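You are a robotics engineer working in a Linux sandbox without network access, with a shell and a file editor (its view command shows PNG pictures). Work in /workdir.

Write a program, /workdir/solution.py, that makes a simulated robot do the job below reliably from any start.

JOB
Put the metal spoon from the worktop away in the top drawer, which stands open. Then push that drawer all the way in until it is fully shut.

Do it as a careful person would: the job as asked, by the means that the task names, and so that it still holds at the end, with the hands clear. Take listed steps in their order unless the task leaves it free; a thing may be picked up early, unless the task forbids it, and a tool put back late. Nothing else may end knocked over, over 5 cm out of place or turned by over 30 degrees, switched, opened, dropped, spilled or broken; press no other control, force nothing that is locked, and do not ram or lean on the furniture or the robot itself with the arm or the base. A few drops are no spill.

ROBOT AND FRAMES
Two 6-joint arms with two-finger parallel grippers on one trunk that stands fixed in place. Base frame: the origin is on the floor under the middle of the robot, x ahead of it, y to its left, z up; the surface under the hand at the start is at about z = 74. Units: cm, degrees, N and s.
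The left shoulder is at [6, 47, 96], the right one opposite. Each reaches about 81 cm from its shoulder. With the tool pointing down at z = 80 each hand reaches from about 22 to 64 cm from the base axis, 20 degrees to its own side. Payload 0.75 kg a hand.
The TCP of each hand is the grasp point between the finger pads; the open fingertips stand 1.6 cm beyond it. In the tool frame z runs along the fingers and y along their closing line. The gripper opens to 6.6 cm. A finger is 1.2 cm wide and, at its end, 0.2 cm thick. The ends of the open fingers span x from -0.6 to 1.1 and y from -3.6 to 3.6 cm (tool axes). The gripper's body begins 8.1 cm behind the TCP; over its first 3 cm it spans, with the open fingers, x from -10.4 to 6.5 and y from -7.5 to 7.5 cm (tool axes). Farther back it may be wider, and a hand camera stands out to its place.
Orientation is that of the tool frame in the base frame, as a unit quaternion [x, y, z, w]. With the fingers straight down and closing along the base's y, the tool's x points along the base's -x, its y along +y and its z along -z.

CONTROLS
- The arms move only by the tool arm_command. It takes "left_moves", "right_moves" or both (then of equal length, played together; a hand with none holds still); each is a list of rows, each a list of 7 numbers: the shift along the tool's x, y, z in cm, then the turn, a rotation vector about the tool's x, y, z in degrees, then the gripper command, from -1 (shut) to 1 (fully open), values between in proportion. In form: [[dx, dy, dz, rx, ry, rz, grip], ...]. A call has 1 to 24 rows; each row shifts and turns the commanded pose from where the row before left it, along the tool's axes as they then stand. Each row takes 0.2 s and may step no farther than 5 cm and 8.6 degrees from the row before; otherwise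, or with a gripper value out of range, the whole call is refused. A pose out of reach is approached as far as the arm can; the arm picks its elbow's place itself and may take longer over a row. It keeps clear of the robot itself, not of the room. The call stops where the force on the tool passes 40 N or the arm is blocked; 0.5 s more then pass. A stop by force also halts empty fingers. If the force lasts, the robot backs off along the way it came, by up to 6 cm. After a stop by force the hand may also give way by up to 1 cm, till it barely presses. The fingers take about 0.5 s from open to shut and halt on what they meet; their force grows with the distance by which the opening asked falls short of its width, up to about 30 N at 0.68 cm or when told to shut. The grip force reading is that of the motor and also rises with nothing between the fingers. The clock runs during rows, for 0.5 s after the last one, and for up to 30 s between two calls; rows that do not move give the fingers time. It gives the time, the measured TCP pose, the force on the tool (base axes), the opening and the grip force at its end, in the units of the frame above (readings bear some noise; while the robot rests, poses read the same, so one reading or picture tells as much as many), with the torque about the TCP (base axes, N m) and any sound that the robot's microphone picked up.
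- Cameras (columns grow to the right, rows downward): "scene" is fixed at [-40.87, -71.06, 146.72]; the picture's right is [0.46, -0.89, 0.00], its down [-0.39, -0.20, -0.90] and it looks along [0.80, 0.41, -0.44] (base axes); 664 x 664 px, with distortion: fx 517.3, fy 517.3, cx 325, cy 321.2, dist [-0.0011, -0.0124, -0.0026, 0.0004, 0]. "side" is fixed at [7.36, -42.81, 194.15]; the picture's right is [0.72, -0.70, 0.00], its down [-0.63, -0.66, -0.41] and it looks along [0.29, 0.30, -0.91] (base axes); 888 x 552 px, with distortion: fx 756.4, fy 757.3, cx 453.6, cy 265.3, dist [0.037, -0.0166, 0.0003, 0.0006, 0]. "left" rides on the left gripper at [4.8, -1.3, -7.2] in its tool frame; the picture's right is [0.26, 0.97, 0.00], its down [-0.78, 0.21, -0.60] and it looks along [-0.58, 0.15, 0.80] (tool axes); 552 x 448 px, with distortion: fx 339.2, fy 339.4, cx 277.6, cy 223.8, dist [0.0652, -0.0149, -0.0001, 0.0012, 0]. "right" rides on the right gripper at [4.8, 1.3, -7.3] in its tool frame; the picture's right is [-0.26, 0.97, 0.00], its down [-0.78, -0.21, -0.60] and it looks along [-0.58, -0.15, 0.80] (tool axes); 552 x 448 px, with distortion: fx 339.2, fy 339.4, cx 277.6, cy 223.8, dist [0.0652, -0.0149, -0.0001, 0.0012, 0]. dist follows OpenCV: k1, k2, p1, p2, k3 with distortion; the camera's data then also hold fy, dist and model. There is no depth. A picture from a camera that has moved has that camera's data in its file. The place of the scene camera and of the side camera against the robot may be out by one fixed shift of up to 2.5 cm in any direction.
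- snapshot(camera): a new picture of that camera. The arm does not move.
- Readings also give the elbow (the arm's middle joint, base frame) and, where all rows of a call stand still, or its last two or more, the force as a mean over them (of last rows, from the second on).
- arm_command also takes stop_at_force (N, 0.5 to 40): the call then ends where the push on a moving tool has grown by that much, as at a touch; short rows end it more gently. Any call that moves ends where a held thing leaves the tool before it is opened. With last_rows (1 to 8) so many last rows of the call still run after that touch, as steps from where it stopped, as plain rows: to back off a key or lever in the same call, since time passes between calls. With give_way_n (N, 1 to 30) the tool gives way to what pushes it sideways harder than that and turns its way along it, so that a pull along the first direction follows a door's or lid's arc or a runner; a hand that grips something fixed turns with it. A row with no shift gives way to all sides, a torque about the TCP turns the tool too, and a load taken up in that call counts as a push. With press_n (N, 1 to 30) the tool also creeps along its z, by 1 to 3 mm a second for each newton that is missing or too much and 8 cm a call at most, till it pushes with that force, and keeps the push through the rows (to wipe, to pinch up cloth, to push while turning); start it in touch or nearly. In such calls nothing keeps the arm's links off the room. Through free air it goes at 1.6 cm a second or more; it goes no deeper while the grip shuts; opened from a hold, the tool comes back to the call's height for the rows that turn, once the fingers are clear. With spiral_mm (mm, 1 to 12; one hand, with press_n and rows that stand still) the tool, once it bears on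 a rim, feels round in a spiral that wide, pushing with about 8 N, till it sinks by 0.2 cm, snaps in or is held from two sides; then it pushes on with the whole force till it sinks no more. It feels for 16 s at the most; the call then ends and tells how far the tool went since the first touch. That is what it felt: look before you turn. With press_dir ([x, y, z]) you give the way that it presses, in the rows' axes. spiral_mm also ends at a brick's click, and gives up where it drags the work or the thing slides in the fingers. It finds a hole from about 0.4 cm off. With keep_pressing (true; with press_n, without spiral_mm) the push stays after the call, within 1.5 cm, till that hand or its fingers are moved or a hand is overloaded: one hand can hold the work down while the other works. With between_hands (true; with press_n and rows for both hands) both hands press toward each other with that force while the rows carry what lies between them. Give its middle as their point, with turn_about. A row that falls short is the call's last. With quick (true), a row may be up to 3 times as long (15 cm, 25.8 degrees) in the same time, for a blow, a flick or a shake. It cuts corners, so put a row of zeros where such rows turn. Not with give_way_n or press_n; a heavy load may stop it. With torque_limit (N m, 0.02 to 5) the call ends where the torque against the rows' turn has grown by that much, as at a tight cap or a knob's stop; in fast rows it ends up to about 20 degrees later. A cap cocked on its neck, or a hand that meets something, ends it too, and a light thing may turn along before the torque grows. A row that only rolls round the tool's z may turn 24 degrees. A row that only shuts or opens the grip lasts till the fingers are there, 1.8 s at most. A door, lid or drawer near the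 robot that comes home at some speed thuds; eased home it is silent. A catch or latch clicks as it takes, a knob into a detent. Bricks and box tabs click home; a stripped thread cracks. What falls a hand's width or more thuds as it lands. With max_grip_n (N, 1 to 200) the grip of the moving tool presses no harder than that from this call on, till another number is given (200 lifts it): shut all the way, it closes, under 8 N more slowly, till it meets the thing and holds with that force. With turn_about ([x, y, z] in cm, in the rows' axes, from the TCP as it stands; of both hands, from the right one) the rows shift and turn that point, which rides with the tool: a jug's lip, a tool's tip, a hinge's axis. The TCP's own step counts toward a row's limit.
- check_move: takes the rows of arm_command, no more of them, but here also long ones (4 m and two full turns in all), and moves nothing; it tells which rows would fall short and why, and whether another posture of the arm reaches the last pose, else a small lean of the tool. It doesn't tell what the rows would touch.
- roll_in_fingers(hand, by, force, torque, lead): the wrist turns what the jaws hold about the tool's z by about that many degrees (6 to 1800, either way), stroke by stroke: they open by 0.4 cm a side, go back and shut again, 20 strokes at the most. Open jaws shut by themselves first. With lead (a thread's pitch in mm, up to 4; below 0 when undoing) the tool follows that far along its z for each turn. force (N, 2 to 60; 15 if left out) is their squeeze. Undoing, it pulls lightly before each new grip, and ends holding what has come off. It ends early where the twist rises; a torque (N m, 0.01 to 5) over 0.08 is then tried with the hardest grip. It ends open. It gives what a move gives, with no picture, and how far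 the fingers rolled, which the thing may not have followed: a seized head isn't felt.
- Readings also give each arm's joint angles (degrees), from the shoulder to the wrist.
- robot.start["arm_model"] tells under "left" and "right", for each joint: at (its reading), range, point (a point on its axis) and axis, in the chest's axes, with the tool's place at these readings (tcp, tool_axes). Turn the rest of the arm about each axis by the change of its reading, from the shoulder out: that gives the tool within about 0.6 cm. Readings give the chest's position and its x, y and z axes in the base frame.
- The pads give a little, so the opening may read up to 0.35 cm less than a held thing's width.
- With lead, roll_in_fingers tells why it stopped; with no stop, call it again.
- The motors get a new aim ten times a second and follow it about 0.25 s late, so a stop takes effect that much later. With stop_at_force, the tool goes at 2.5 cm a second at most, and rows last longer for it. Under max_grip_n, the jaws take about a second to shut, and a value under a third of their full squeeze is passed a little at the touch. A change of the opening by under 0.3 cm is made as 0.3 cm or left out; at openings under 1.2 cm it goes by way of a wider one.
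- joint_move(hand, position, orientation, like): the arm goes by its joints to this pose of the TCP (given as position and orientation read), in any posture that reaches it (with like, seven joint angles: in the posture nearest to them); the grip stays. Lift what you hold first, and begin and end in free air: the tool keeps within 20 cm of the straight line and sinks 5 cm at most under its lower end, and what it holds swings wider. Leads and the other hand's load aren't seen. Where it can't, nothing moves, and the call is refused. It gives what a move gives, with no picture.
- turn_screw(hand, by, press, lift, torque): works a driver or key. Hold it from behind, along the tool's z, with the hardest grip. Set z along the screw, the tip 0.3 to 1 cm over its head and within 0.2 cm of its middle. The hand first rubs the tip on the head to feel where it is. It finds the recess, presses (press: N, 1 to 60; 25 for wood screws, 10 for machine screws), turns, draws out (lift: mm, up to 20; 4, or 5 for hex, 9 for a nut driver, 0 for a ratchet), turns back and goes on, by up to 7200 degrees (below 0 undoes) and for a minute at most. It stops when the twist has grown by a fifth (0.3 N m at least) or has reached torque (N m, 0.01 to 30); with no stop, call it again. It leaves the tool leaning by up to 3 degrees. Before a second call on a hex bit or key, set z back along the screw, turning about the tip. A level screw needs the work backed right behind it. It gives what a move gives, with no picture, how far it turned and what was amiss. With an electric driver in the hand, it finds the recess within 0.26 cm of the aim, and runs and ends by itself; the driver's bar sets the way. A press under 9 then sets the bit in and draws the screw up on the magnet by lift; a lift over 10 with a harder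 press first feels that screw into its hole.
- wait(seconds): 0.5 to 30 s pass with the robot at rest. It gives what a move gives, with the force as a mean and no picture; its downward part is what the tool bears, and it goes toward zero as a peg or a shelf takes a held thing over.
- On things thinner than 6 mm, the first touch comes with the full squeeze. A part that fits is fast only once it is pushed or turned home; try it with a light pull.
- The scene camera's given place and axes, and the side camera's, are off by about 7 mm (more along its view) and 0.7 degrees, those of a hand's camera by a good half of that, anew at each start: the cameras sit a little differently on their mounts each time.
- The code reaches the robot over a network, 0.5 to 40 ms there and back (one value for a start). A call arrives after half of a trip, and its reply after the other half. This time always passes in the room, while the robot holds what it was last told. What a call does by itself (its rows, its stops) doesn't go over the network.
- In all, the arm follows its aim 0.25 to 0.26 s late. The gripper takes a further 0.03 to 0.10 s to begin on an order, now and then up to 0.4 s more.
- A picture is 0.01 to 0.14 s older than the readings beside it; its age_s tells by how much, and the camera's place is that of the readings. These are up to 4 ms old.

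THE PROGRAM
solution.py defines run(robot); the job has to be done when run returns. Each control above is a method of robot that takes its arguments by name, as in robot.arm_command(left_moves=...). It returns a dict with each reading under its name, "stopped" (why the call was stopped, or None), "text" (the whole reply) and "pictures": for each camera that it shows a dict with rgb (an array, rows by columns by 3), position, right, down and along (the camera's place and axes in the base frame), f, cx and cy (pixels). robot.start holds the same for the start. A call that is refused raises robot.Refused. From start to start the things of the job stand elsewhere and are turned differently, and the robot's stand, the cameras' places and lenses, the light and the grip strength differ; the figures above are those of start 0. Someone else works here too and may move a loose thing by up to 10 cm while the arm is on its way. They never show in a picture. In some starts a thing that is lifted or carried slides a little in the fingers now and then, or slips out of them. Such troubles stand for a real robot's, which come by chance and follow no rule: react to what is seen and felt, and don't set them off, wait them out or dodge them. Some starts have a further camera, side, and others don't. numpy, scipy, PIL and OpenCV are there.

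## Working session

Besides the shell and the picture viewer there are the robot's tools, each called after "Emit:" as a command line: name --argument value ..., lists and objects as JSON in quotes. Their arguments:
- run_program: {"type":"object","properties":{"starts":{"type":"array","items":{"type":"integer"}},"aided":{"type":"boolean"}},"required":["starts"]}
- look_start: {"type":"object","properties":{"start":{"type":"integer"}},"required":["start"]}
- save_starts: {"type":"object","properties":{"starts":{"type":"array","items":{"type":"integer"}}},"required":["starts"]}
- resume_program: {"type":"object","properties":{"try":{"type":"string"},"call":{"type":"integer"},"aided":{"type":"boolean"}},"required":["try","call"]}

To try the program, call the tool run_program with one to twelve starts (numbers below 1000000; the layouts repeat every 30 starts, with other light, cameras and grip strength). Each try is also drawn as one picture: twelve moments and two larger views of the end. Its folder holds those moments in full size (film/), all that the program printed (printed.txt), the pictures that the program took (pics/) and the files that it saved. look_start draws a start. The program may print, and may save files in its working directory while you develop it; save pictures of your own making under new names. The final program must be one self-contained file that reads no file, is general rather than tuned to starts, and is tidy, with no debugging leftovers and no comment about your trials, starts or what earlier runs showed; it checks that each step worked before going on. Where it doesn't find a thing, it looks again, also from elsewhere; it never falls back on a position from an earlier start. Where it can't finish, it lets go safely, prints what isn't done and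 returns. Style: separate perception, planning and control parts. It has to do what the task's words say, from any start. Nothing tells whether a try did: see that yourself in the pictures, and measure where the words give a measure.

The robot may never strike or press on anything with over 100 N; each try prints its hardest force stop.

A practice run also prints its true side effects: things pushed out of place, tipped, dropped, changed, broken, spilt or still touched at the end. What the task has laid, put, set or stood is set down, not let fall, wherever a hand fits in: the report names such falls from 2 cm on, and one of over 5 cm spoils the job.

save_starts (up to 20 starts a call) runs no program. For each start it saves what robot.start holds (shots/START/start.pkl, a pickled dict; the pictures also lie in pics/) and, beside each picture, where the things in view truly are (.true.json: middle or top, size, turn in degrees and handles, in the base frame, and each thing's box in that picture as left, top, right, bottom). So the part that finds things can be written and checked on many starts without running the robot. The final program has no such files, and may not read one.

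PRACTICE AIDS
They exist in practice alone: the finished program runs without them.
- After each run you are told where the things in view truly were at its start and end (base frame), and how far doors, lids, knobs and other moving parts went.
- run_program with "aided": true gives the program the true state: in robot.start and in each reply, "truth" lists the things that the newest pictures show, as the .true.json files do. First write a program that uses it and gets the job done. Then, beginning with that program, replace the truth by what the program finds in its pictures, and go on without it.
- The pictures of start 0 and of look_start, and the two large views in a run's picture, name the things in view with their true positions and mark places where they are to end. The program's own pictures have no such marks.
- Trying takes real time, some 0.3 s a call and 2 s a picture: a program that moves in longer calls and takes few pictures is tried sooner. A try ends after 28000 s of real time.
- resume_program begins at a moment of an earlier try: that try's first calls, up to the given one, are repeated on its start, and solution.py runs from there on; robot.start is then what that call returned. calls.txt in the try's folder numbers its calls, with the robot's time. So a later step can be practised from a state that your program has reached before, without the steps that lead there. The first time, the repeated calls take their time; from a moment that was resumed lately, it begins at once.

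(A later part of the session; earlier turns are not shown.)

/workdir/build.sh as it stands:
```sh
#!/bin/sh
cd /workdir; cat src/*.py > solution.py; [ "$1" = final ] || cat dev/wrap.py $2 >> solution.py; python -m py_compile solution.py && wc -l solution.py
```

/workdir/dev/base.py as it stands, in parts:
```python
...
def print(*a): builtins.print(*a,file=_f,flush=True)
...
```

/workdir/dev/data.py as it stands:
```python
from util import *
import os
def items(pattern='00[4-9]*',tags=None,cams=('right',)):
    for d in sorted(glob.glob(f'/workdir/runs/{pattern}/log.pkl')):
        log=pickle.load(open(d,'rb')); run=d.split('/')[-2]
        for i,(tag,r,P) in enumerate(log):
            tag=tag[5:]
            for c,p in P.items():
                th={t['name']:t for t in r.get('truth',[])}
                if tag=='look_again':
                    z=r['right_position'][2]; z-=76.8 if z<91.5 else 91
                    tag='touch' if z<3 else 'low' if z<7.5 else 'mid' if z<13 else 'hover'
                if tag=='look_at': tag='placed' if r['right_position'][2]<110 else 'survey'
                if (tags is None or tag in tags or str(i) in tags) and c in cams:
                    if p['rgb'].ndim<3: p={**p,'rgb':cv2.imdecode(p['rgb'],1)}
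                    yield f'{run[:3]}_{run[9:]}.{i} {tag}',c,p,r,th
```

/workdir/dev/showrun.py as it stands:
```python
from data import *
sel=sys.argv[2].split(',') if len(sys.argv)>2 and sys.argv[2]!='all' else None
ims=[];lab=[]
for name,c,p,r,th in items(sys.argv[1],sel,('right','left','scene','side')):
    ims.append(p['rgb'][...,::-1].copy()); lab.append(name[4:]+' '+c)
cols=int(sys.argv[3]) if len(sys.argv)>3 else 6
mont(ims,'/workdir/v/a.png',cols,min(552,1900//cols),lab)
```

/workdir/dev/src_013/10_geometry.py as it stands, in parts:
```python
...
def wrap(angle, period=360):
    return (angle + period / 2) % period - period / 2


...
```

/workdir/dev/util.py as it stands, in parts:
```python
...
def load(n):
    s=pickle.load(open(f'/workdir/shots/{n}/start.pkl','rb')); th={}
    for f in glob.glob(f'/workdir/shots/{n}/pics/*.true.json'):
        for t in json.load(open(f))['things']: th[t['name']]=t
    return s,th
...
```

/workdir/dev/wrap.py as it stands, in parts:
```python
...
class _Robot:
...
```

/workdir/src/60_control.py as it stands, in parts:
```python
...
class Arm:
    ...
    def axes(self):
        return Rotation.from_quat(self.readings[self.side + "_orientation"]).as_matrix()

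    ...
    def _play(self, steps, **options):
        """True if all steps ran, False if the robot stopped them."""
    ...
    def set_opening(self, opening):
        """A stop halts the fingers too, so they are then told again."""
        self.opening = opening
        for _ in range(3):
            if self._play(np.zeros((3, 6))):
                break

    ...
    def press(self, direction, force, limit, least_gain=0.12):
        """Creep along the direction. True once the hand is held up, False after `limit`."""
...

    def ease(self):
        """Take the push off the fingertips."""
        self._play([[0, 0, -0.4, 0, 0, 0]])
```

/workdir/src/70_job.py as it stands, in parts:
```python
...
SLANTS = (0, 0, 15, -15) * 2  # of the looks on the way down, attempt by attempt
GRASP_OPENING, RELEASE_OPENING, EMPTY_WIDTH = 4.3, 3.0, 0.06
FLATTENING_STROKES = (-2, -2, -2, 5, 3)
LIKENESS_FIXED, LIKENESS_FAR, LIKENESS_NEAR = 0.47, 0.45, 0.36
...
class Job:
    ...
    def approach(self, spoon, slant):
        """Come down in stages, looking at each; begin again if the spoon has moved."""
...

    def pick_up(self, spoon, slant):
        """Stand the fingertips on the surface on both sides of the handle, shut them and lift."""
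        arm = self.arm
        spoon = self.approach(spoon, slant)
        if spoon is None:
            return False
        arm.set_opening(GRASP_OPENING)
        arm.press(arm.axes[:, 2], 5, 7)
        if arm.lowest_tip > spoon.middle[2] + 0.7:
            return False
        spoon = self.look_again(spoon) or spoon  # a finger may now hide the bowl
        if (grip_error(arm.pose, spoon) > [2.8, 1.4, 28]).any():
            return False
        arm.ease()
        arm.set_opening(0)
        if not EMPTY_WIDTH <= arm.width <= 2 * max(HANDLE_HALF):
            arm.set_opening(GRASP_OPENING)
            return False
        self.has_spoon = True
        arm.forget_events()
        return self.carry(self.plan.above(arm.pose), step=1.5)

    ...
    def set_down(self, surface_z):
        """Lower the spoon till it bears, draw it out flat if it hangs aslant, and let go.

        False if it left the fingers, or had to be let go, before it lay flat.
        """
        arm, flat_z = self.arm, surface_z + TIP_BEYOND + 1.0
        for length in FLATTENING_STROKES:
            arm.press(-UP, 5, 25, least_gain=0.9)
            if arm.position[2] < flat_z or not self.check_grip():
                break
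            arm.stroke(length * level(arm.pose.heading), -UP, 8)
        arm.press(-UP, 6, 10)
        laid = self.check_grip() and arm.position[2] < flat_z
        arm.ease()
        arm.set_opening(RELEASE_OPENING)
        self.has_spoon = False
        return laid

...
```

```bash
cd /workdir; python - <<'E'
import json,glob,cv2,numpy as np
fs=sorted(glob.glob('runs/021_start8110/pics/*_right.json'))
ims=[]
for f in fs:
    j=json.load(open(f)); print(f.split('/')[-1],np.round(j['position'],1),np.round(j['along'],2))
sel=['015','018','020','024','026','029','038','040','043','058','060','077']
for s in sel:
    im=cv2.imread(f'runs/021_start8110/pics/{s}_right.png'); cv2.putText(im,s,(5,20),0,0.7,(0,0,255),2); ims.append(cv2.resize(im,(460,373)))
cv2.imwrite('v/a.png',np.vstack([np.hstack(ims[i:i+4]) for i in range(0,12,4)]))
E
```

```text
000_right.json [ 30.  -32.2 120.3] [ 0.57 -0.15 -0.81]
004_right.json [ 25.5 -25.5 126.3] [ 0.52  0.3  -0.8 ]
010_right.json [ 26.6 -52.8 124.9] [ 0.49 -0.32 -0.81]
013_right.json [ 27.7 -45.  125.2] [ 0.59 -0.13 -0.8 ]
015_right.json [ 40.3 -55.2 116.2] [ 0.42  0.42 -0.8 ]
018_right.json [ 43.3 -53.5 108.6] [ 0.42  0.44 -0.8 ]
020_right.json [ 45.  -49.9 103.7] [ 0.41  0.44 -0.8 ]
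024_right.json [ 48.8 -51.7 117.3] [ 0.49  0.36 -0.79]
026_right.json [ 51.9 -49.4 109. ] [ 0.48  0.36 -0.8 ]
029_right.json [ 54.2 -45.9 103.2] [ 0.47  0.36 -0.81]
035_right.json [ 30.8 -44.9 124.6] [ 0.58 -0.13 -0.8 ]
038_right.json [ 47.2 -52.  117. ] [ 0.5   0.34 -0.8 ]
040_right.json [ 51.8 -49.3 108.6] [ 0.47  0.37 -0.8 ]
043_right.json [ 54.3 -46.2 103.4] [ 0.46  0.38 -0.81]
050_right.json [ 38.6 -43.5 124. ] [ 0.57 -0.11 -0.82]
053_right.json [ 48.  -55.8 117. ] [ 0.49  0.47 -0.74]
055_right.json [ 53.3 -52.  108. ] [ 0.39  0.5  -0.77]
058_right.json [ 54.3 -46.8 103.1] [ 0.46  0.37 -0.81]
060_right.json [ 54.4 -46.1 103.8] [ 0.46  0.37 -0.8 ]
068_right.json [ 38.7 -43.4 124.3] [ 0.56 -0.11 -0.82]
070_right.json [ 43.6 -48.4 115.5] [ 0.65  0.22 -0.73]
073_right.json [ 47.6 -46.5 108.4] [ 0.65  0.23 -0.72]
075_right.json [ 53.5 -46.3 103.5] [ 0.47  0.35 -0.81]
077_right.json [ 54.6 -46.5 103.6] [ 0.45  0.39 -0.8 ]
085_right.json [ 38.8 -43.4 124.2] [ 0.57 -0.11 -0.82]
088_right.json [ 47.7 -53.  117.5] [ 0.48  0.37 -0.8 ]
090_right.json [ 51.9 -49.3 108.6] [ 0.48  0.37 -0.8 ]
093_right.json [ 54.2 -46.2 103.4] [ 0.46  0.37 -0.81]
100_right.json [ 38.6 -43.8 124.1] [ 0.57 -0.11 -0.82]
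103_right.json [ 47.6 -52.1 117.7] [ 0.5   0.35 -0.79]
105_right.json [ 51.9 -49.5 108.7] [ 0.48  0.37 -0.79]
107_right.json [ 54.2 -46.  103.2] [ 0.46  0.36 -0.81]
113_right.json [ 38.6 -43.6 124.1] [ 0.57 -0.1  -0.81]
116_right.json [ 48.1 -56.3 116.9] [ 0.47  0.49 -0.74]
118_right.json [ 53.1 -52.7 107.9] [ 0.38  0.5  -0.78]
120_right.json [ 54.4 -46.8 103.1] [ 0.45  0.37 -0.81]
123_right.json [ 54.5 -46.2 103.3] [ 0.45  0.38 -0.81]
130_right.json [ 38.6 -43.9 124.6] [ 0.57 -0.11 -0.81]
132_right.json [ 43.4 -48.1 115.6] [ 0.65  0.21 -0.73]
135_right.json [ 47.7 -46.4 108.6] [ 0.66  0.22 -0.72]
137_right.json [ 54.2 -45.7 103.1] [ 0.47  0.35 -0.81]
143_right.json [ 38.6 -43.7 124.2] [ 0.57 -0.1  -0.82]
```

View /workdir/v/a.png

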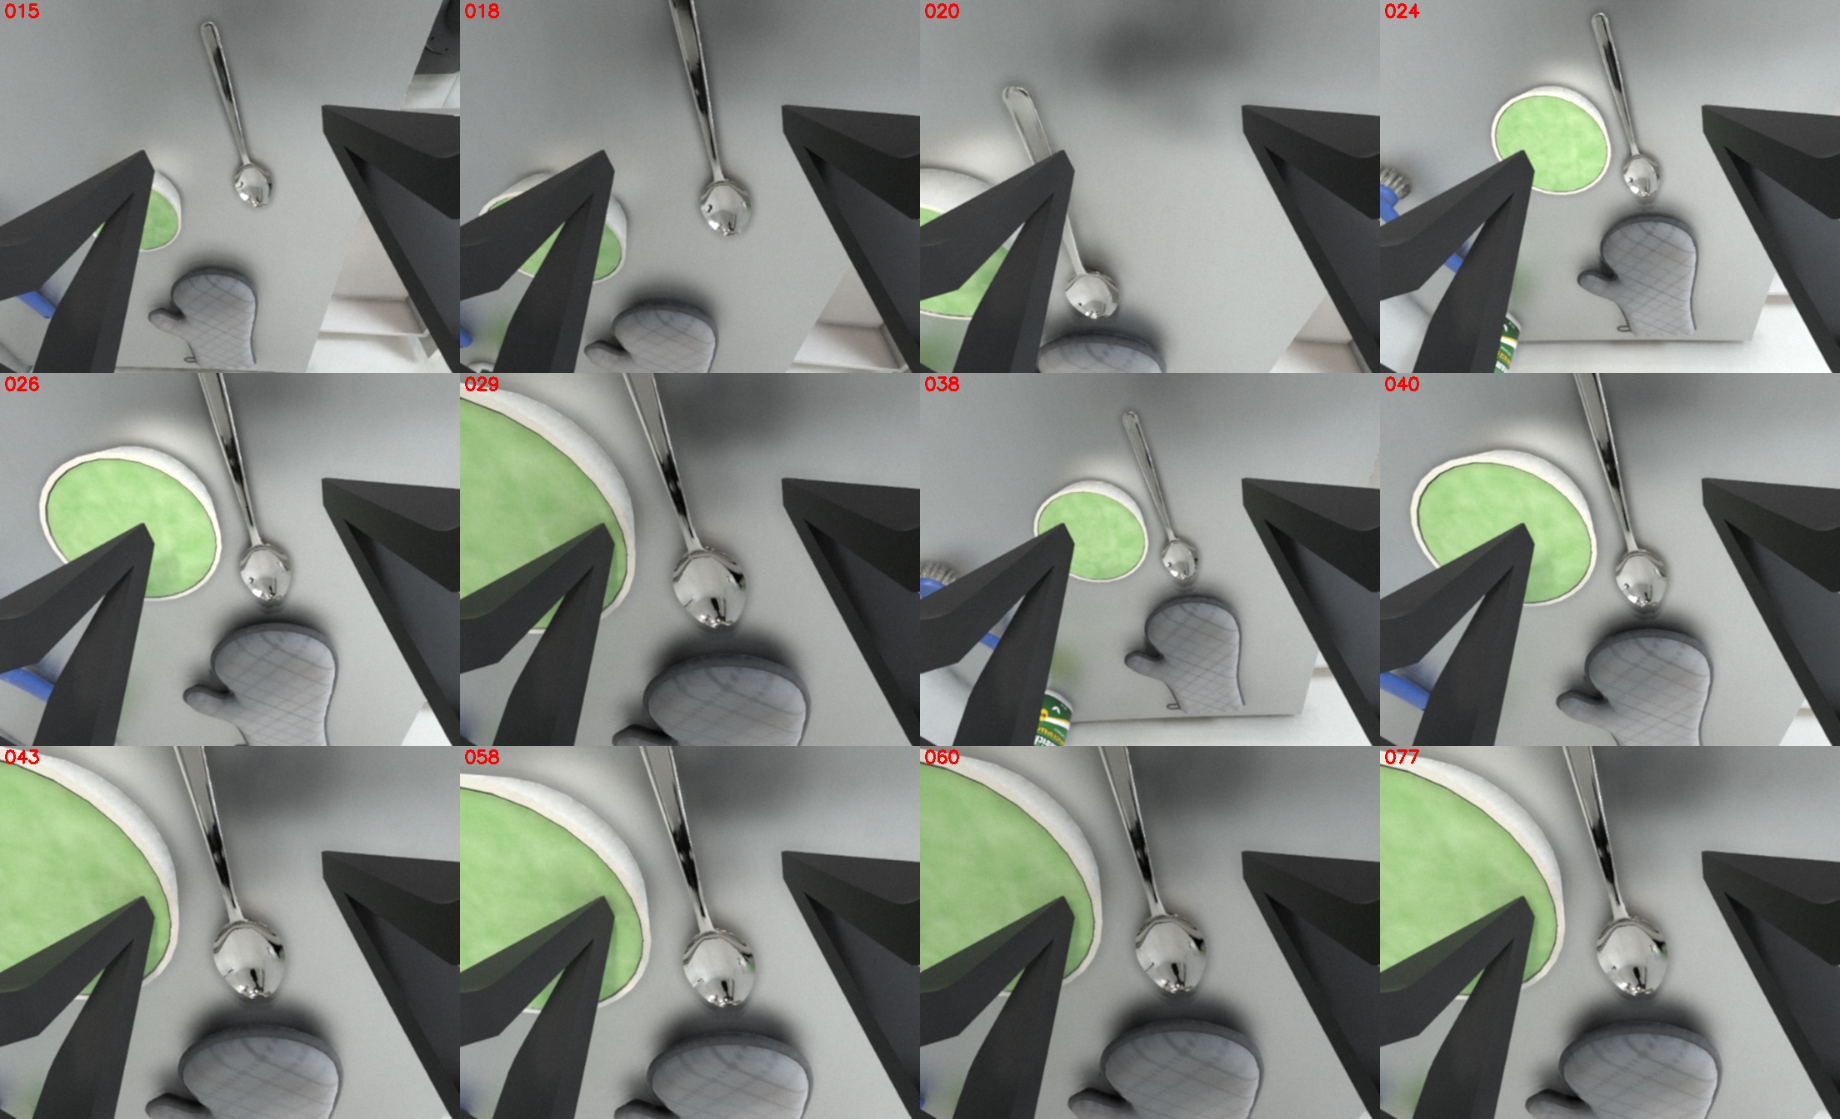

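```bash
cd /workdir; python - <<'E'
import json,glob,collections
c=collections.Counter(); ex={}
for f in glob.glob('shots/*/pics/*.true.json'):
    j=json.load(open(f))
    L=j if isinstance(j,list) else j.get('things',j)
    if isinstance(L,dict): L=[dict(name=k,**v) if isinstance(v,dict) else dict(name=k) for k,v in L.items()]
    for t in L:
        c[t.get('name')]+=1; ex[t.get('name')]=t
for k,v in c.items(): print(k,v,ex[k])
E
cat dev/wrap.py; ls shots | wc -l; ls shots | tr '\n' ' '
```

```text
spoon 120 {'name': 'spoon', 'centre': [54.0, -35.2, 91.9], 'size': [18.9, 3.9, 1.8], 'yaw': 121.0, 'tilt': 0, 'foot_top_z': [91.0, 92.8], 'handles': [[55.4, -37.5, 91.8]]}
top sink unit drawer inside 120 {'name': 'top sink unit drawer inside', 'top': [61.9, -11.8, 76.8], 'size': [46.1, 48.6], 'yaw': -135.0}
top sink unit drawer 120 {'name': 'top sink unit drawer', 'centre': [57.2, -7.1, 78.7], 'handles': [[39.9, 10.2, 80.5]], 'moves': 'slides', 'axis': [-0.71, 0.71, 0.0], 'now': 32.0, 'shut_open': [0.0, 47.5], 'box': [-7, -8, 393, 395]}
tub of dish soap paste 64 {'name': 'tub of dish soap paste', 'centre': [73.8, -51.2, 92.7], 'size': [11.4, 11.4, 3.4], 'yaw': -135.0, 'tilt': 0, 'foot_top_z': [91.0, 94.4]}
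oven glove 16 {'name': 'oven glove', 'centre': [78.7, -24.8, 92.4], 'size': [29.2, 18.0, 2.8], 'yaw': -130.0, 'tilt': 0, 'foot_top_z': [91.0, 93.8]}
tap spout 8 {'name': 'tap spout', 'centre': [47.9, -93.5, 118.2], 'handles': [[40.0, -85.6, 114.6]], 'moves': 'turns', 'axis': [0.0, 0.0, 1.0], 'pivot': [53.4, -99.0, 100.2], 'now': 0.0, 'shut_open': [0.0, 60.0]}
plug 8 {'name': 'plug', 'centre': [62.9, -88.7, 92.6], 'size': [6.8, 6.8, 2.7], 'yaw': -135.0, 'tilt': 0, 'foot_top_z': [91.2, 93.9], 'handles': [[62.9, -88.7, 93.5]]}
tap lever 4 {'name': 'tap lever', 'centre': [49.2, -103.2, 98.2], 'handles': [[48.8, -103.6, 104.8]], 'moves': 'turns', 'axis': [-0.71, -0.71, 0.0], 'pivot': [50.2, -102.3, 96.2], 'now': 0.0, 'shut_open': [0.0, 40.0]}


# ---- dev logging
import pickle as _pk, sys as _sys, time as _time
np.set_printoptions(precision=2, suppress=True, linewidth=220)
_f=open('trace.txt','w'); _log=[]; _T={}
def _pr(*a): print(*a,file=_f,flush=True)
def _where():
    f=_sys._getframe(2); n=[]
    while f:
        if isinstance(f.f_locals.get('self'),(Job,Arm)) and f.f_code.co_name not in('_play','do','look','stroke','<genexpr>'): n.append(f.f_code.co_name)
        f=f.f_back
    return '.'.join(n[::-1][-3:] if len(n)>3 else n[::-1]).replace('put_spoon_away.','')
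class _Robot:
    def __init__(s,r): s.r=r; s.start={k:v for k,v in r.start.items() if k!='truth'}; s.Refused=r.Refused; s.last=r.start; s.see(r.start); s.keep('start',r.start['pictures'])
    def see(s,r):
        for t in r.get('truth',[]) or []: _T[t['name']]=t
    def keep(s,tag,P):
        P={c:{**p,'rgb':cv2.imencode('.png',p['rgb'])[1]} for c,p in P.items()}
        _log.append(('snap '+tag,{**{a:b for a,b in s.last.items() if a!='pictures'},'truth':list(_T.values())},P))
    def arm_command(s,**kw):
        l=s.last=s.r.arm_command(**kw); s.see(l); k='right_' if 'right_moves' in kw else 'left_'
        R=Rotation.from_quat(l[k+'orientation']).as_matrix(); d=_T.get('top sink unit drawer',{}); sp=_T.get('spoon',{})
        _pr(f"{_where():28s} t={l['clock']:.1f} p={l[k+'position']} h={bearing(-R[:,0]):.0f} ln={np.degrees(np.arccos(min(1,-R[2,2]))):.0f} F={np.round(l[k+'force'])} w={l[k+'gripper_width']} q7={l[k+'joint angles'][6]:.0f}",*([f"dr={d.get('now')} sp={sp.get('centre')},{sp.get('yaw')},{sp.get('tilt')}"] if _T else []),'STOP '+l['stopped'] if l['stopped'] else '',*[x for x in l['text'].split('\n') if ':' not in x or not x.startswith(('left','right','chest','clock'))])
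        return {k:v for k,v in l.items() if k!='truth'}
    def snapshot(s,camera):
        r=s.r.snapshot(camera=camera); s.see(r); s.keep(_where().split('.')[-1],r['pictures']); return {k:v for k,v in r.items() if k!='truth'}
    def __getattr__(s,k): return getattr(s.r,k)
def _traced(name,fmt):
    g=globals()[name]
    def h(*a,**k):
        r=g(*a,**k); _pr(f'    [{len(_log)-1}]',name,fmt(r,a)); return r
    globals()[name]=h
_traced('find_spoon',lambda r,a:r and f'{r.middle} {wrap(r.heading):.0f} score={r.score:.2f}')
_traced('find_unit',lambda r,a:f'{r.unit.origin} {r.unit.heading:.1f} {r.unit.opening} support={r.support:.0f} ratio={r.rival/r.support:.2f}')
_run=run
def run(robot):
    try: _run(_Robot(robot))
    finally: _pk.dump(_log,open('log.pkl','wb'))
30
0 1 10 11 12 13 14 15 16 17 18 19 2 20 21 22 23 24 25 26 27 28 29 3 4 5 6 7 8 9 
```

```bash
cd /workdir; python - <<'E'
import glob,cv2,numpy as np,os
fs=[]
seen=set()
for d in sorted(glob.glob('shots/*'),key=lambda s:int(s.split('/')[-1])):
    n=int(d.split('/')[-1])
    if n%30 in seen: continue
    seen.add(n%30); fs.append(d)
ims=[]
for d in fs:
    im=cv2.imread(d+'/pics/000_scene.png'); h,w=im.shape[:2]
    im=cv2.resize(im[int(h*.2):int(h*.8),int(w*.4):],(310,310)); cv2.putText(im,d[6:],(5,20),0,0.7,(0,0,255),2); ims.append(im)
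while len(ims)%6: ims.append(np.zeros_like(ims[0]))
cv2.imwrite('v/b.png',np.vstack([np.hstack(ims[i:i+6]) for i in range(0,len(ims),6)]))
E
```

```text
(no output)
```

View /workdir/v/b.png

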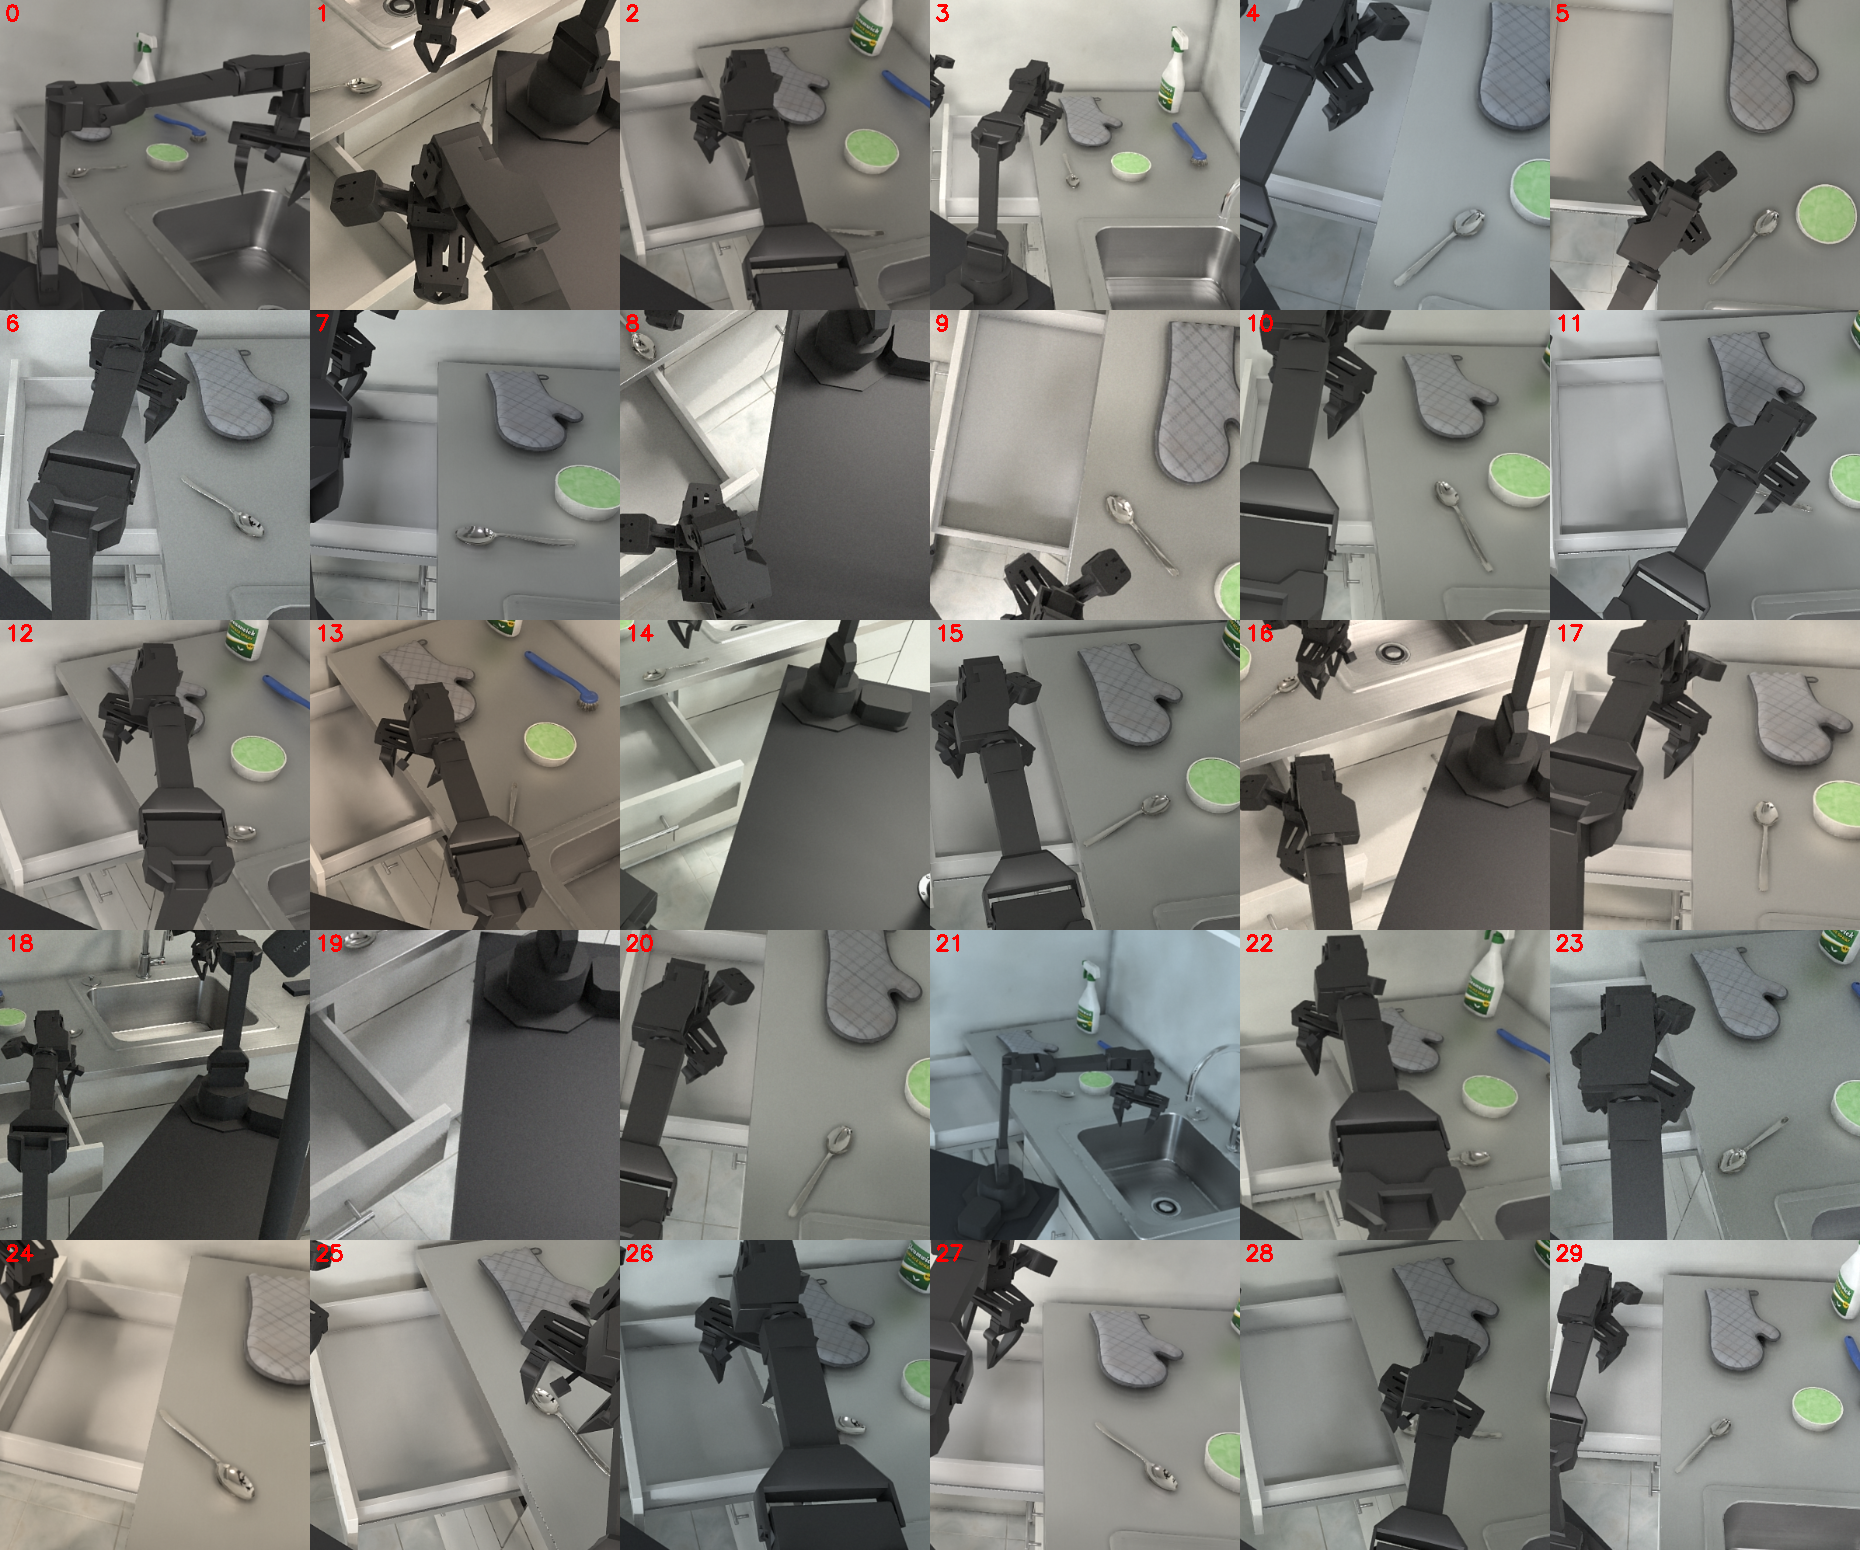

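```bash
cd /workdir; cp -r src dev/src_021; python - <<'E'
import re
p='src/70_job.py'; s=open(p).read()
s=s.replace('''GRASP_OPENING, RELEASE_OPENING, EMPTY_WIDTH = 4.3, 3.0, 0.06
''','''GRASP_OPENINGS = (4.3, 2.0, 5.6, 2.6)
RELEASE_OPENING, EMPTY_WIDTH = 3.0, 0.06
''')
s=s.replace('''    def pick_up(self, spoon, slant):
        """Stand the fingertips on the surface on both sides of the handle, shut them and lift."""
        arm = self.arm
        spoon = self.approach(spoon, slant)
        if spoon is None:
            return False
        arm.set_opening(GRASP_OPENING)
        arm.press(arm.axes[:, 2], 5, 7)
        if arm.lowest_tip > spoon.middle[2] + 0.7:
            return False
''','''    def touch_down(self, surface_z):
        """Stand the fingertips on the surface, on both sides of the handle.

        Held up by a close neighbour, they go in narrower; failing that, they ease it aside.
        """
        arm = self.arm
        for opening in GRASP_OPENINGS:
            arm.set_opening(opening)
            arm.press(arm.axes[:, 2], 5, 7)
            if arm.lowest_tip < surface_z + 0.7:
                return True
            arm.ease()
        return False

    def pick_up(self, spoon, slant):
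        """True once the spoon is held by its handle, clear of the worktop."""
        arm = self.arm
        spoon = self.approach(spoon, slant)
        if spoon is None or not self.touch_down(spoon.middle[2]):
            return False
''')
s=s.replace('''            arm.set_opening(GRASP_OPENING)
            return False''','''            arm.set_opening(RELEASE_OPENING)
            return False''')
open(p,'w').write(s)
p='dev/wrap.py'; s=open(p).read()
s=s.replace('''{sp.get('tilt')}"]''','''{sp.get('tilt')} tub={_T.get('tub of dish soap paste',{}).get('centre')}"]''')
open(p,'w').write(s)
E
ls src; grep -n GRASP_OPENING src/*; ./build.sh
python - <<'E'
import json,glob,numpy as np
for n in range(30):
    T={}
    for f in glob.glob(f'/workdir/shots/{n}/pics/*.true.json'):
        j=json.load(open(f)); L=j if isinstance(j,list) else j.get('things',j)
        for t in L: T[t['name']]=t
    d=T['top sink unit drawer']; ax=-np.array(d['axis']); ax/=np.linalg.norm(ax); o=np.array(d['handles'][0])+ax*(d['now']-0.3); l=np.cross([0,0,1],ax)
    print(n,*[(k[:5],np.round([(np.array(T[k]['centre'])-o)@ax,(np.array(T[k]['centre'])-o)@l],1).tolist()) for k in('spoon','tub of dish soap paste','oven glove') if k in T])
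E
```

```text
00_head.py
10_geometry.py
20_views.py
30_unit.py
40_spoon.py
50_plan.py
60_control.py
70_job.py
src/70_job.py:5:GRASP_OPENINGS = (4.3, 2.0, 5.6, 2.6)
src/70_job.py:168:        for opening in GRASP_OPENINGS:
1012 solution.py
0 ('spoon', [10.8, -23.8])
1 ('spoon', [7.2, -26.6])
2 ('spoon', [11.1, -36.3]) ('tub o', [27.2, -19.4])
3 ('spoon', [9.9, -19.2]) ('tub o', [27.6, -19.4]) ('oven ', [20.5, 7.6])
4 ('spoon', [10.4, -33.2]) ('tub o', [25.0, -19.5])
5 ('spoon', [16.1, -30.4]) ('tub o', [31.3, -23.1])
6 ('spoon', [10.9, -24.0]) ('tub o', [31.2, -25.9])
7 ('spoon', [12.1, -30.7])
8 ('spoon', [9.8, -22.6]) ('tub o', [31.3, -22.6]) ('oven ', [20.5, 7.6])
9 ('spoon', [12.1, -18.0]) ('tub o', [31.2, -24.6])
10 ('spoon', [14.9, -28.9])
11 ('spoon', [15.9, -20.7]) ('tub o', [34.3, -19.4])
12 ('spoon', [8.4, -34.3]) ('tub o', [28.2, -19.4])
13 ('spoon', [13.1, -34.5]) ('tub o', [31.3, -22.8])
14 ('spoon', [3.5, -27.0]) ('tub o', [26.9, -19.4]) ('oven ', [20.5, 7.6])
15 ('spoon', [9.7, -24.3])
16 ('spoon', [13.3, -23.9]) ('tub o', [26.5, -19.4])
17 ('spoon', [11.1, -27.6]) ('tub o', [24.8, -19.4])
18 ('spoon', [16.7, -28.1])
19 ('spoon', [5.1, -41.4]) ('tub o', [31.3, -24.8]) ('oven ', [20.5, 7.6])
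20 ('spoon', [11.9, -33.8])
21 ('spoon', [14.5, -21.5])
22 ('spoon', [10.0, -34.5])
23 ('spoon', [9.7, -31.2])
24 ('spoon', [7.4, -24.5])
25 ('spoon', [10.8, -21.8]) ('tub o', [31.3, -26.8])
26 ('spoon', [6.6, -18.2])
27 ('spoon', [14.7, -25.6])
28 ('spoon', [10.4, -22.1]) ('tub o', [35.7, -19.4])
29 ('spoon', [9.2, -30.9])
```

Emit:
run_program --starts '[8110]' --aided true

```text
start 8110: the program ran to its end; ended at 100 s after 54 calls; force stops 0; side effects: none; picture: runs/022_start8110/film.png
truly, at the start (base frame, cm): spoon middle [48.9, -46.7, 91.9], turned 61.0 degrees; top sink unit drawer inside top [58.4, -15.3, 76.8], turned -135.0 degrees; top sink unit drawer middle [53.7, -10.6, 78.7], slid to 32.0 (shut 0.0, open 47.5); tub of dish soap paste middle [64.1, -48.5, 92.7], turned -135.0 degrees
truly, at the end (base frame, cm): spoon middle [66.8, -35.6, 77.7], turned 42.0 degrees; top sink unit drawer middle [76.3, -33.3, 78.7], slid to -0.0 (shut 0.0, open 47.5)
truly, parts that move: top sink unit drawer slides from 0 (shut) to 475 (open) mm: 320 at the start, 0 to 320 on the way, -0 at the end; tap spout turns from 0 (shut) to 60 (open) degrees: 0 at the start, 0 to 0 on the way, 0 at the end; second sink unit drawer slides from 0 (shut) to 475 (open) mm: 0 at the start, 0 to 0 on the way, 0 at the end; third sink unit drawer slides from 0 (shut) to 475 (open) mm: 0 at the start, 0 to 0 on the way, 0 at the end
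The spoon lies in the top drawer, and the drawer is shut.
```

```bash
cd /workdir; cut -c1-210 runs/022_start8110/trace.txt | sed -n 8,60p; cd dev; python showrun.py '022_start8110' all 6
```

```text
look_at.travel.move          t=11.8 p=[33.05, -45.91, 118.11] h=2 ln=0 F=[-10.  -1. -12.] w=6.6 q7=0 dr=32.0 sp=[48.9, -46.7, 91.9],61.0,0 tub=[64.1, -48.5, 92.7] 
    [8] find_spoon [ 47.38 -46.3   91.  ] 60 score=0.69
approach.travel.move         t=14.8 p=[43.89, -51.98, 109.06] h=61 ln=0 F=[-12.   2.  -8.] w=6.6 q7=-68 dr=32.0 sp=[48.9, -46.7, 91.9],61.0,0 tub=[64.1, -48.5, 92.7] 
    [9] find_spoon [ 47.74 -46.71  91.  ] 62 score=0.68
pick_up.approach.move        t=17.2 p=[46.73, -49.94, 101.6] h=62 ln=1 F=[2. 0. 6.] w=6.6 q7=-67 dr=32.0 sp=[48.9, -46.7, 91.9],61.0,0 tub=[64.1, -48.5, 92.7] 
    [10] find_spoon [ 47.91 -46.9   91.  ] 61 score=0.72
pick_up.approach.move        t=19.8 p=[48.42, -45.92, 96.46] h=61 ln=0 F=[ 3. -1.  6.] w=6.6 q7=-60 dr=32.0 sp=[48.9, -46.7, 91.9],61.0,0 tub=[64.1, -48.5, 92.7] 
    [11] find_spoon [ 48.57 -46.61  91.  ] 61 score=0.67
pick_up.touch_down.set_opening t=21.7 p=[48.43, -45.88, 96.31] h=61 ln=0 F=[-1. -1.  4.] w=4.29 q7=-60 dr=32.0 sp=[48.9, -46.7, 91.9],61.0,0 tub=[64.1, -48.5, 92.7] 
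pick_up.touch_down.press     t=23.8 p=[48.46, -45.81, 94.06] h=61 ln=0 F=[3. 0. 6.] w=4.29 q7=-60 dr=32.0 sp=[48.9, -46.7, 91.9],61.0,0 tub=[64.1, -48.5, 92.7] 
pick_up.touch_down.press     t=25.9 p=[48.49, -45.83, 92.7] h=61 ln=0 F=[ 2.  1. 14.] w=4.33 q7=-60 dr=32.0 sp=[48.9, -46.7, 91.9],61.0,0 tub=[64.1, -48.5, 92.7] 
pick_up.touch_down.press     t=28.0 p=[48.47, -45.81, 92.71] h=61 ln=0 F=[ 2.  1. 11.] w=4.31 q7=-60 dr=32.0 sp=[48.9, -46.7, 91.9],61.0,0 tub=[64.1, -48.5, 92.7] 
    [12] find_spoon [ 48.91 -46.47  91.  ] 61 score=0.55
pick_up.ease                 t=29.6 p=[48.46, -45.81, 92.71] h=61 ln=0 F=[ 2. -1.  6.] w=4.29 q7=-60 dr=32.0 sp=[48.9, -46.7, 91.9],61.0,0 tub=[64.1, -48.5, 92.7] 
pick_up.set_opening          t=31.1 p=[48.37, -45.76, 92.64] h=61 ln=0 F=[-8. -2.  2.] w=0.42 q7=-59 dr=32.0 sp=[48.2, -46.3, 91.9],57.0,14 tub=[64.1, -48.5, 92.7] 
pick_up.carry.move           t=32.8 p=[48.37, -45.67, 98.65] h=61 ln=3 F=[-1.  1. -9.] w=0.42 q7=-60 dr=32.0 sp=[48.2, -46.2, 97.9],57.0,12 tub=[64.1, -48.5, 92.7] 
lay_in_drawer.carry.move     t=37.5 p=[44.17, -13.45, 99.75] h=45 ln=2 F=[-3. -4. -4.] w=0.42 q7=-3 dr=32.0 sp=[43.8, -13.4, 99.1],42.0,15 tub=[64.1, -48.5, 92.7] 
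lay_in_drawer.carry.move     t=39.9 p=[44.06, -12.67, 88.72] h=45 ln=1 F=[3. 3. 5.] w=0.42 q7=-3 dr=32.0 sp=[43.6, -12.5, 88.0],42.0,14 tub=[64.1, -48.5, 92.7] 
lay_in_drawer.set_down.press t=42.0 p=[44.04, -12.67, 86.27] h=45 ln=1 F=[2. 3. 5.] w=0.42 q7=-3 dr=32.0 sp=[43.6, -12.5, 85.6],42.0,14 tub=[64.1, -48.5, 92.7] 
lay_in_drawer.set_down.press t=44.1 p=[44.03, -12.67, 83.77] h=45 ln=1 F=[2. 3. 4.] w=0.42 q7=-3 dr=32.0 sp=[43.6, -12.5, 83.1],42.0,15 tub=[64.1, -48.5, 92.7] 
lay_in_drawer.set_down.press t=46.2 p=[44.06, -12.66, 81.34] h=45 ln=1 F=[3. 3. 5.] w=0.42 q7=-3 dr=32.0 sp=[43.6, -12.5, 80.6],42.0,15 tub=[64.1, -48.5, 92.7] 
lay_in_drawer.set_down.press t=48.3 p=[44.06, -12.65, 78.86] h=45 ln=1 F=[4. 3. 5.] w=0.42 q7=-3 dr=32.0 sp=[43.6, -12.5, 78.2],42.0,15 tub=[64.1, -48.5, 92.7] 
lay_in_drawer.set_down.press t=50.4 p=[44.14, -12.58, 78.34] h=45 ln=2 F=[ 1. -0. 11.] w=0.42 q7=-3 dr=32.0 sp=[43.7, -12.4, 77.7],42.0,16 tub=[64.1, -48.5, 92.7] 
lay_in_drawer.set_down.press t=52.5 p=[44.15, -12.57, 78.34] h=45 ln=2 F=[ 1. -0. 11.] w=0.42 q7=-3 dr=32.0 sp=[43.7, -12.4, 77.7],42.0,16 tub=[64.1, -48.5, 92.7] 
lay_in_drawer.set_down.ease  t=53.2 p=[44.15, -12.56, 78.34] h=45 ln=2 F=[-2. -2.  7.] w=0.42 q7=-3 dr=32.0 sp=[43.7, -12.4, 77.7],42.0,16 tub=[64.1, -48.5, 92.7] 
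lay_in_drawer.set_down.set_opening t=55.4 p=[44.14, -12.53, 78.35] h=45 ln=2 F=[-2. -2.  0.] w=3.01 q7=-3 dr=32.0 sp=[44.1, -12.8, 77.7],42.0,17 tub=[64.1, -48.5, 92.7] 
travel.rise.move             t=58.9 p=[44.11, -12.49, 98.81] h=45 ln=2 F=[-7. -7. -7.] w=3.01 q7=-3 dr=32.0 sp=[44.1, -12.8, 77.7],42.0,17 tub=[64.1, -48.5, 92.7] 
look_at.travel.move          t=60.4 p=[35.21, -20.61, 103.98] h=42 ln=1 F=[10. 10.  5.] w=6.6 q7=-0 dr=32.0 sp=[44.1, -12.8, 77.7],42.0,17 tub=[64.1, -48.5, 92.7] 
    [13] find_spoon [ 42.81 -13.8   76.8 ] 42 score=0.66
shut_drawer.travel.move      t=64.6 p=[24.04, -2.48, 83.77] h=45 ln=25 F=[0. 4. 5.] w=0.0 q7=39 dr=32.0 sp=[44.1, -12.8, 77.7],42.0,17 tub=[64.1, -48.5, 92.7] 
shut_drawer.move             t=69.9 p=[38.85, -17.82, 82.03] h=45 ln=48 F=[-2.  6.  2.] w=0.0 q7=42 dr=16.41 sp=[55.1, -23.8, 77.7],42.0,17 tub=[64.1, -48.5, 92.7] 
shut_drawer.move             t=72.6 p=[46.07, -24.92, 81.98] h=46 ln=64 F=[2. 9. 2.] w=0.0 q7=49 dr=5.98 sp=[62.5, -31.2, 77.7],42.0,17 tub=[64.1, -48.5, 92.7] 
shut_drawer.ease_home.press  t=74.7 p=[46.49, -25.34, 81.98] h=46 ln=64 F=[-0.  9.  2.] w=0.0 q7=49 dr=5.38 sp=[62.9, -31.6, 77.7],42.0,17 tub=[64.1, -48.5, 92.7] 
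shut_drawer.ease_home.press  t=76.8 p=[46.95, -25.82, 81.97] h=45 ln=65 F=[2. 9. 2.] w=0.0 q7=49 dr=4.72 sp=[63.3, -32.1, 77.7],42.0,17 tub=[64.1, -48.5, 92.7] 
shut_drawer.ease_home.press  t=79.0 p=[47.27, -26.12, 81.94] h=46 ln=65 F=[ 2. 11.  1.] w=0.0 q7=49 dr=4.28 sp=[63.7, -32.4, 77.7],42.0,17 tub=[64.1, -48.5, 92.7] 
shut_drawer.ease_home.press  t=81.1 p=[47.65, -26.54, 81.89] h=46 ln=65 F=[2. 9. 1.] w=0.0 q7=49 dr=3.73 sp=[64.1, -32.8, 77.7],42.0,17 tub=[64.1, -48.5, 92.7] 
shut_drawer.ease_home.press  t=83.2 p=[48.0, -26.88, 81.85] h=46 ln=64 F=[2. 9. 0.] w=0.0 q7=49 dr=3.25 sp=[64.4, -33.1, 77.7],42.0,17 tub=[64.1, -48.5, 92.7] 
shut_drawer.ease_home.press  t=85.3 p=[48.34, -27.22, 81.85] h=46 ln=65 F=[ 3. 10. -1.] w=0.0 q7=48 dr=2.76 sp=[64.7, -33.5, 77.7],42.0,17 tub=[64.1, -48.5, 92.7] 
shut_drawer.ease_home.press  t=87.4 p=[48.72, -27.61, 81.83] h=46 ln=64 F=[ 2. 10.  0.] w=0.0 q7=48 dr=2.21 sp=[65.1, -33.8, 77.7],42.0,17 tub=[64.1, -48.5, 92.7] 
shut_drawer.ease_home.press  t=89.5 p=[49.37, -28.6, 81.78] h=45 ln=64 F=[3. 5. 0.] w=0.0 q7=48 dr=0.0 sp=[66.8, -35.6, 77.7],42.0,17 tub=[64.1, -48.5, 92.7]  heard: click
shut_drawer.ease_home.press  t=91.6 p=[50.23, -29.25, 81.68] h=45 ln=64 F=[-4.  8.  2.] w=0.0 q7=48 dr=-0.0 sp=[66.8, -35.6, 77.7],42.0,17 tub=[64.1, -48.5, 92.7] 
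shut_drawer.ease_home.press  t=93.7 p=[50.23, -29.26, 81.68] h=45 ln=64 F=[-2.  8.  2.] w=0.0 q7=48 dr=-0.0 sp=[66.8, -35.6, 77.7],42.0,17 tub=[64.1, -48.5, 92.7] 
shut_drawer.move             t=95.4 p=[42.72, -22.65, 81.24] h=45 ln=60 F=[-1. -3. -9.] w=0.0 q7=47 dr=-0.0 sp=[66.8, -35.6, 77.7],42.0,17 tub=[64.1, -48.5, 92.7] 
shut_drawer.move             t=99.8 p=[30.53, -9.87, 104.57] h=-24 ln=0 F=[-2. -1. -7.] w=0.0 q7=81 dr=-0.0 sp=[66.8, -35.6, 77.7],42.0,17 tub=[64.1, -48.5, 92.7] 
```

View /workdir/v/a.png

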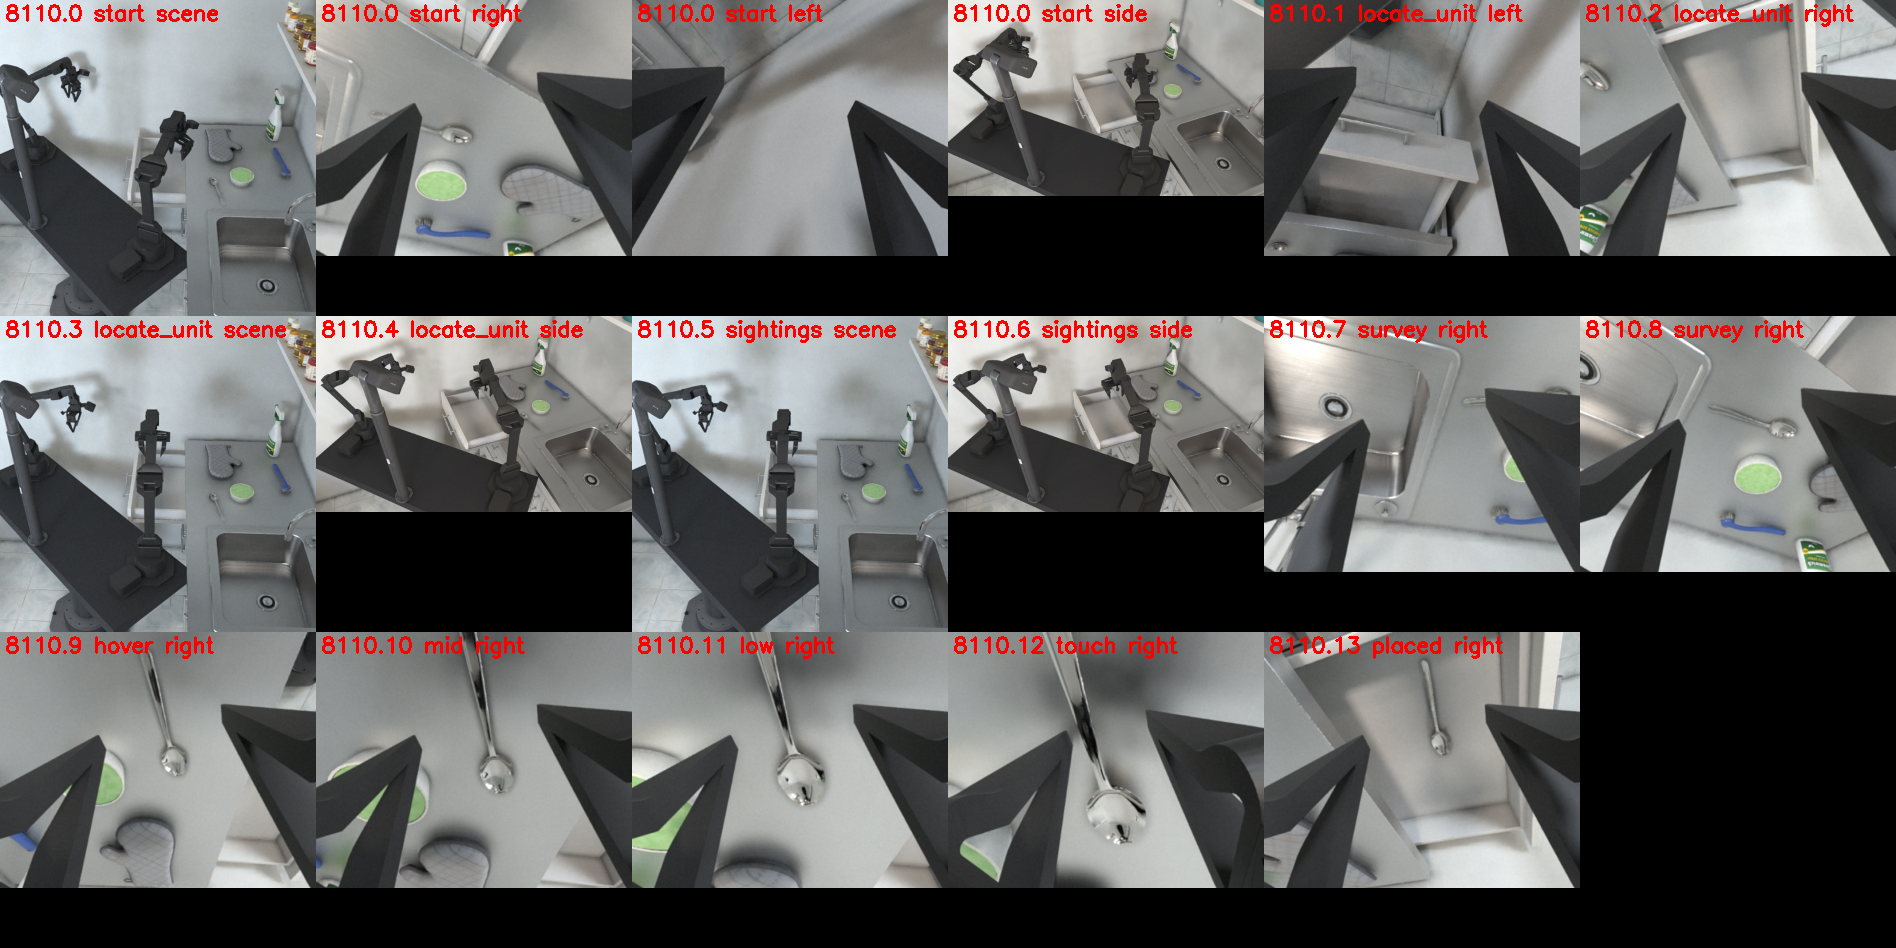

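```bash
cd /workdir; python - <<'E'
p='src/60_control.py'; s=open(p).read()
s=s.replace('''    def ease(self):
        """Take the push off the fingertips."""
        self._play([[0, 0, -0.4, 0, 0, 0]])''','''    def back_off(self, distance):
        """Draw back along the fingers. The first few millimetres only take the push off."""
        self._play([[0, 0, -distance, 0, 0, 0]])''')
open(p,'w').write(s)
p='src/70_job.py'; s=open(p).read()
s=s.replace('''                return True
            arm.ease()
''','''                return True
            arm.back_off(1.2)
''')
s=s.replace('arm.ease()','arm.back_off(0.4)')
open(p,'w').write(s)
open('dev/x_resume.py','w').write('''
# ---- dev: fill in what a resumed start lacks
_init=_Robot.__init__
def _init2(s,r):
    old=_pk.load(open('/workdir/shots/8110/start.pkl','rb')); print('start keys',[k for k in r.start], list(r.start.get('pictures',{})))
    r.start={**old,**r.start,'pictures':old['pictures']}; _init(s,r)
_Robot.__init__=_init2
''')
E
./build.sh "" dev/x_resume.py
```

```text
1019 solution.py
```

Emit:
save_starts --starts '[8110]'

```text
shots/8110: start.pkl, pics/000_scene.true.json, pics/000_right.true.json, pics/000_left.true.json, pics/000_side.true.json
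```

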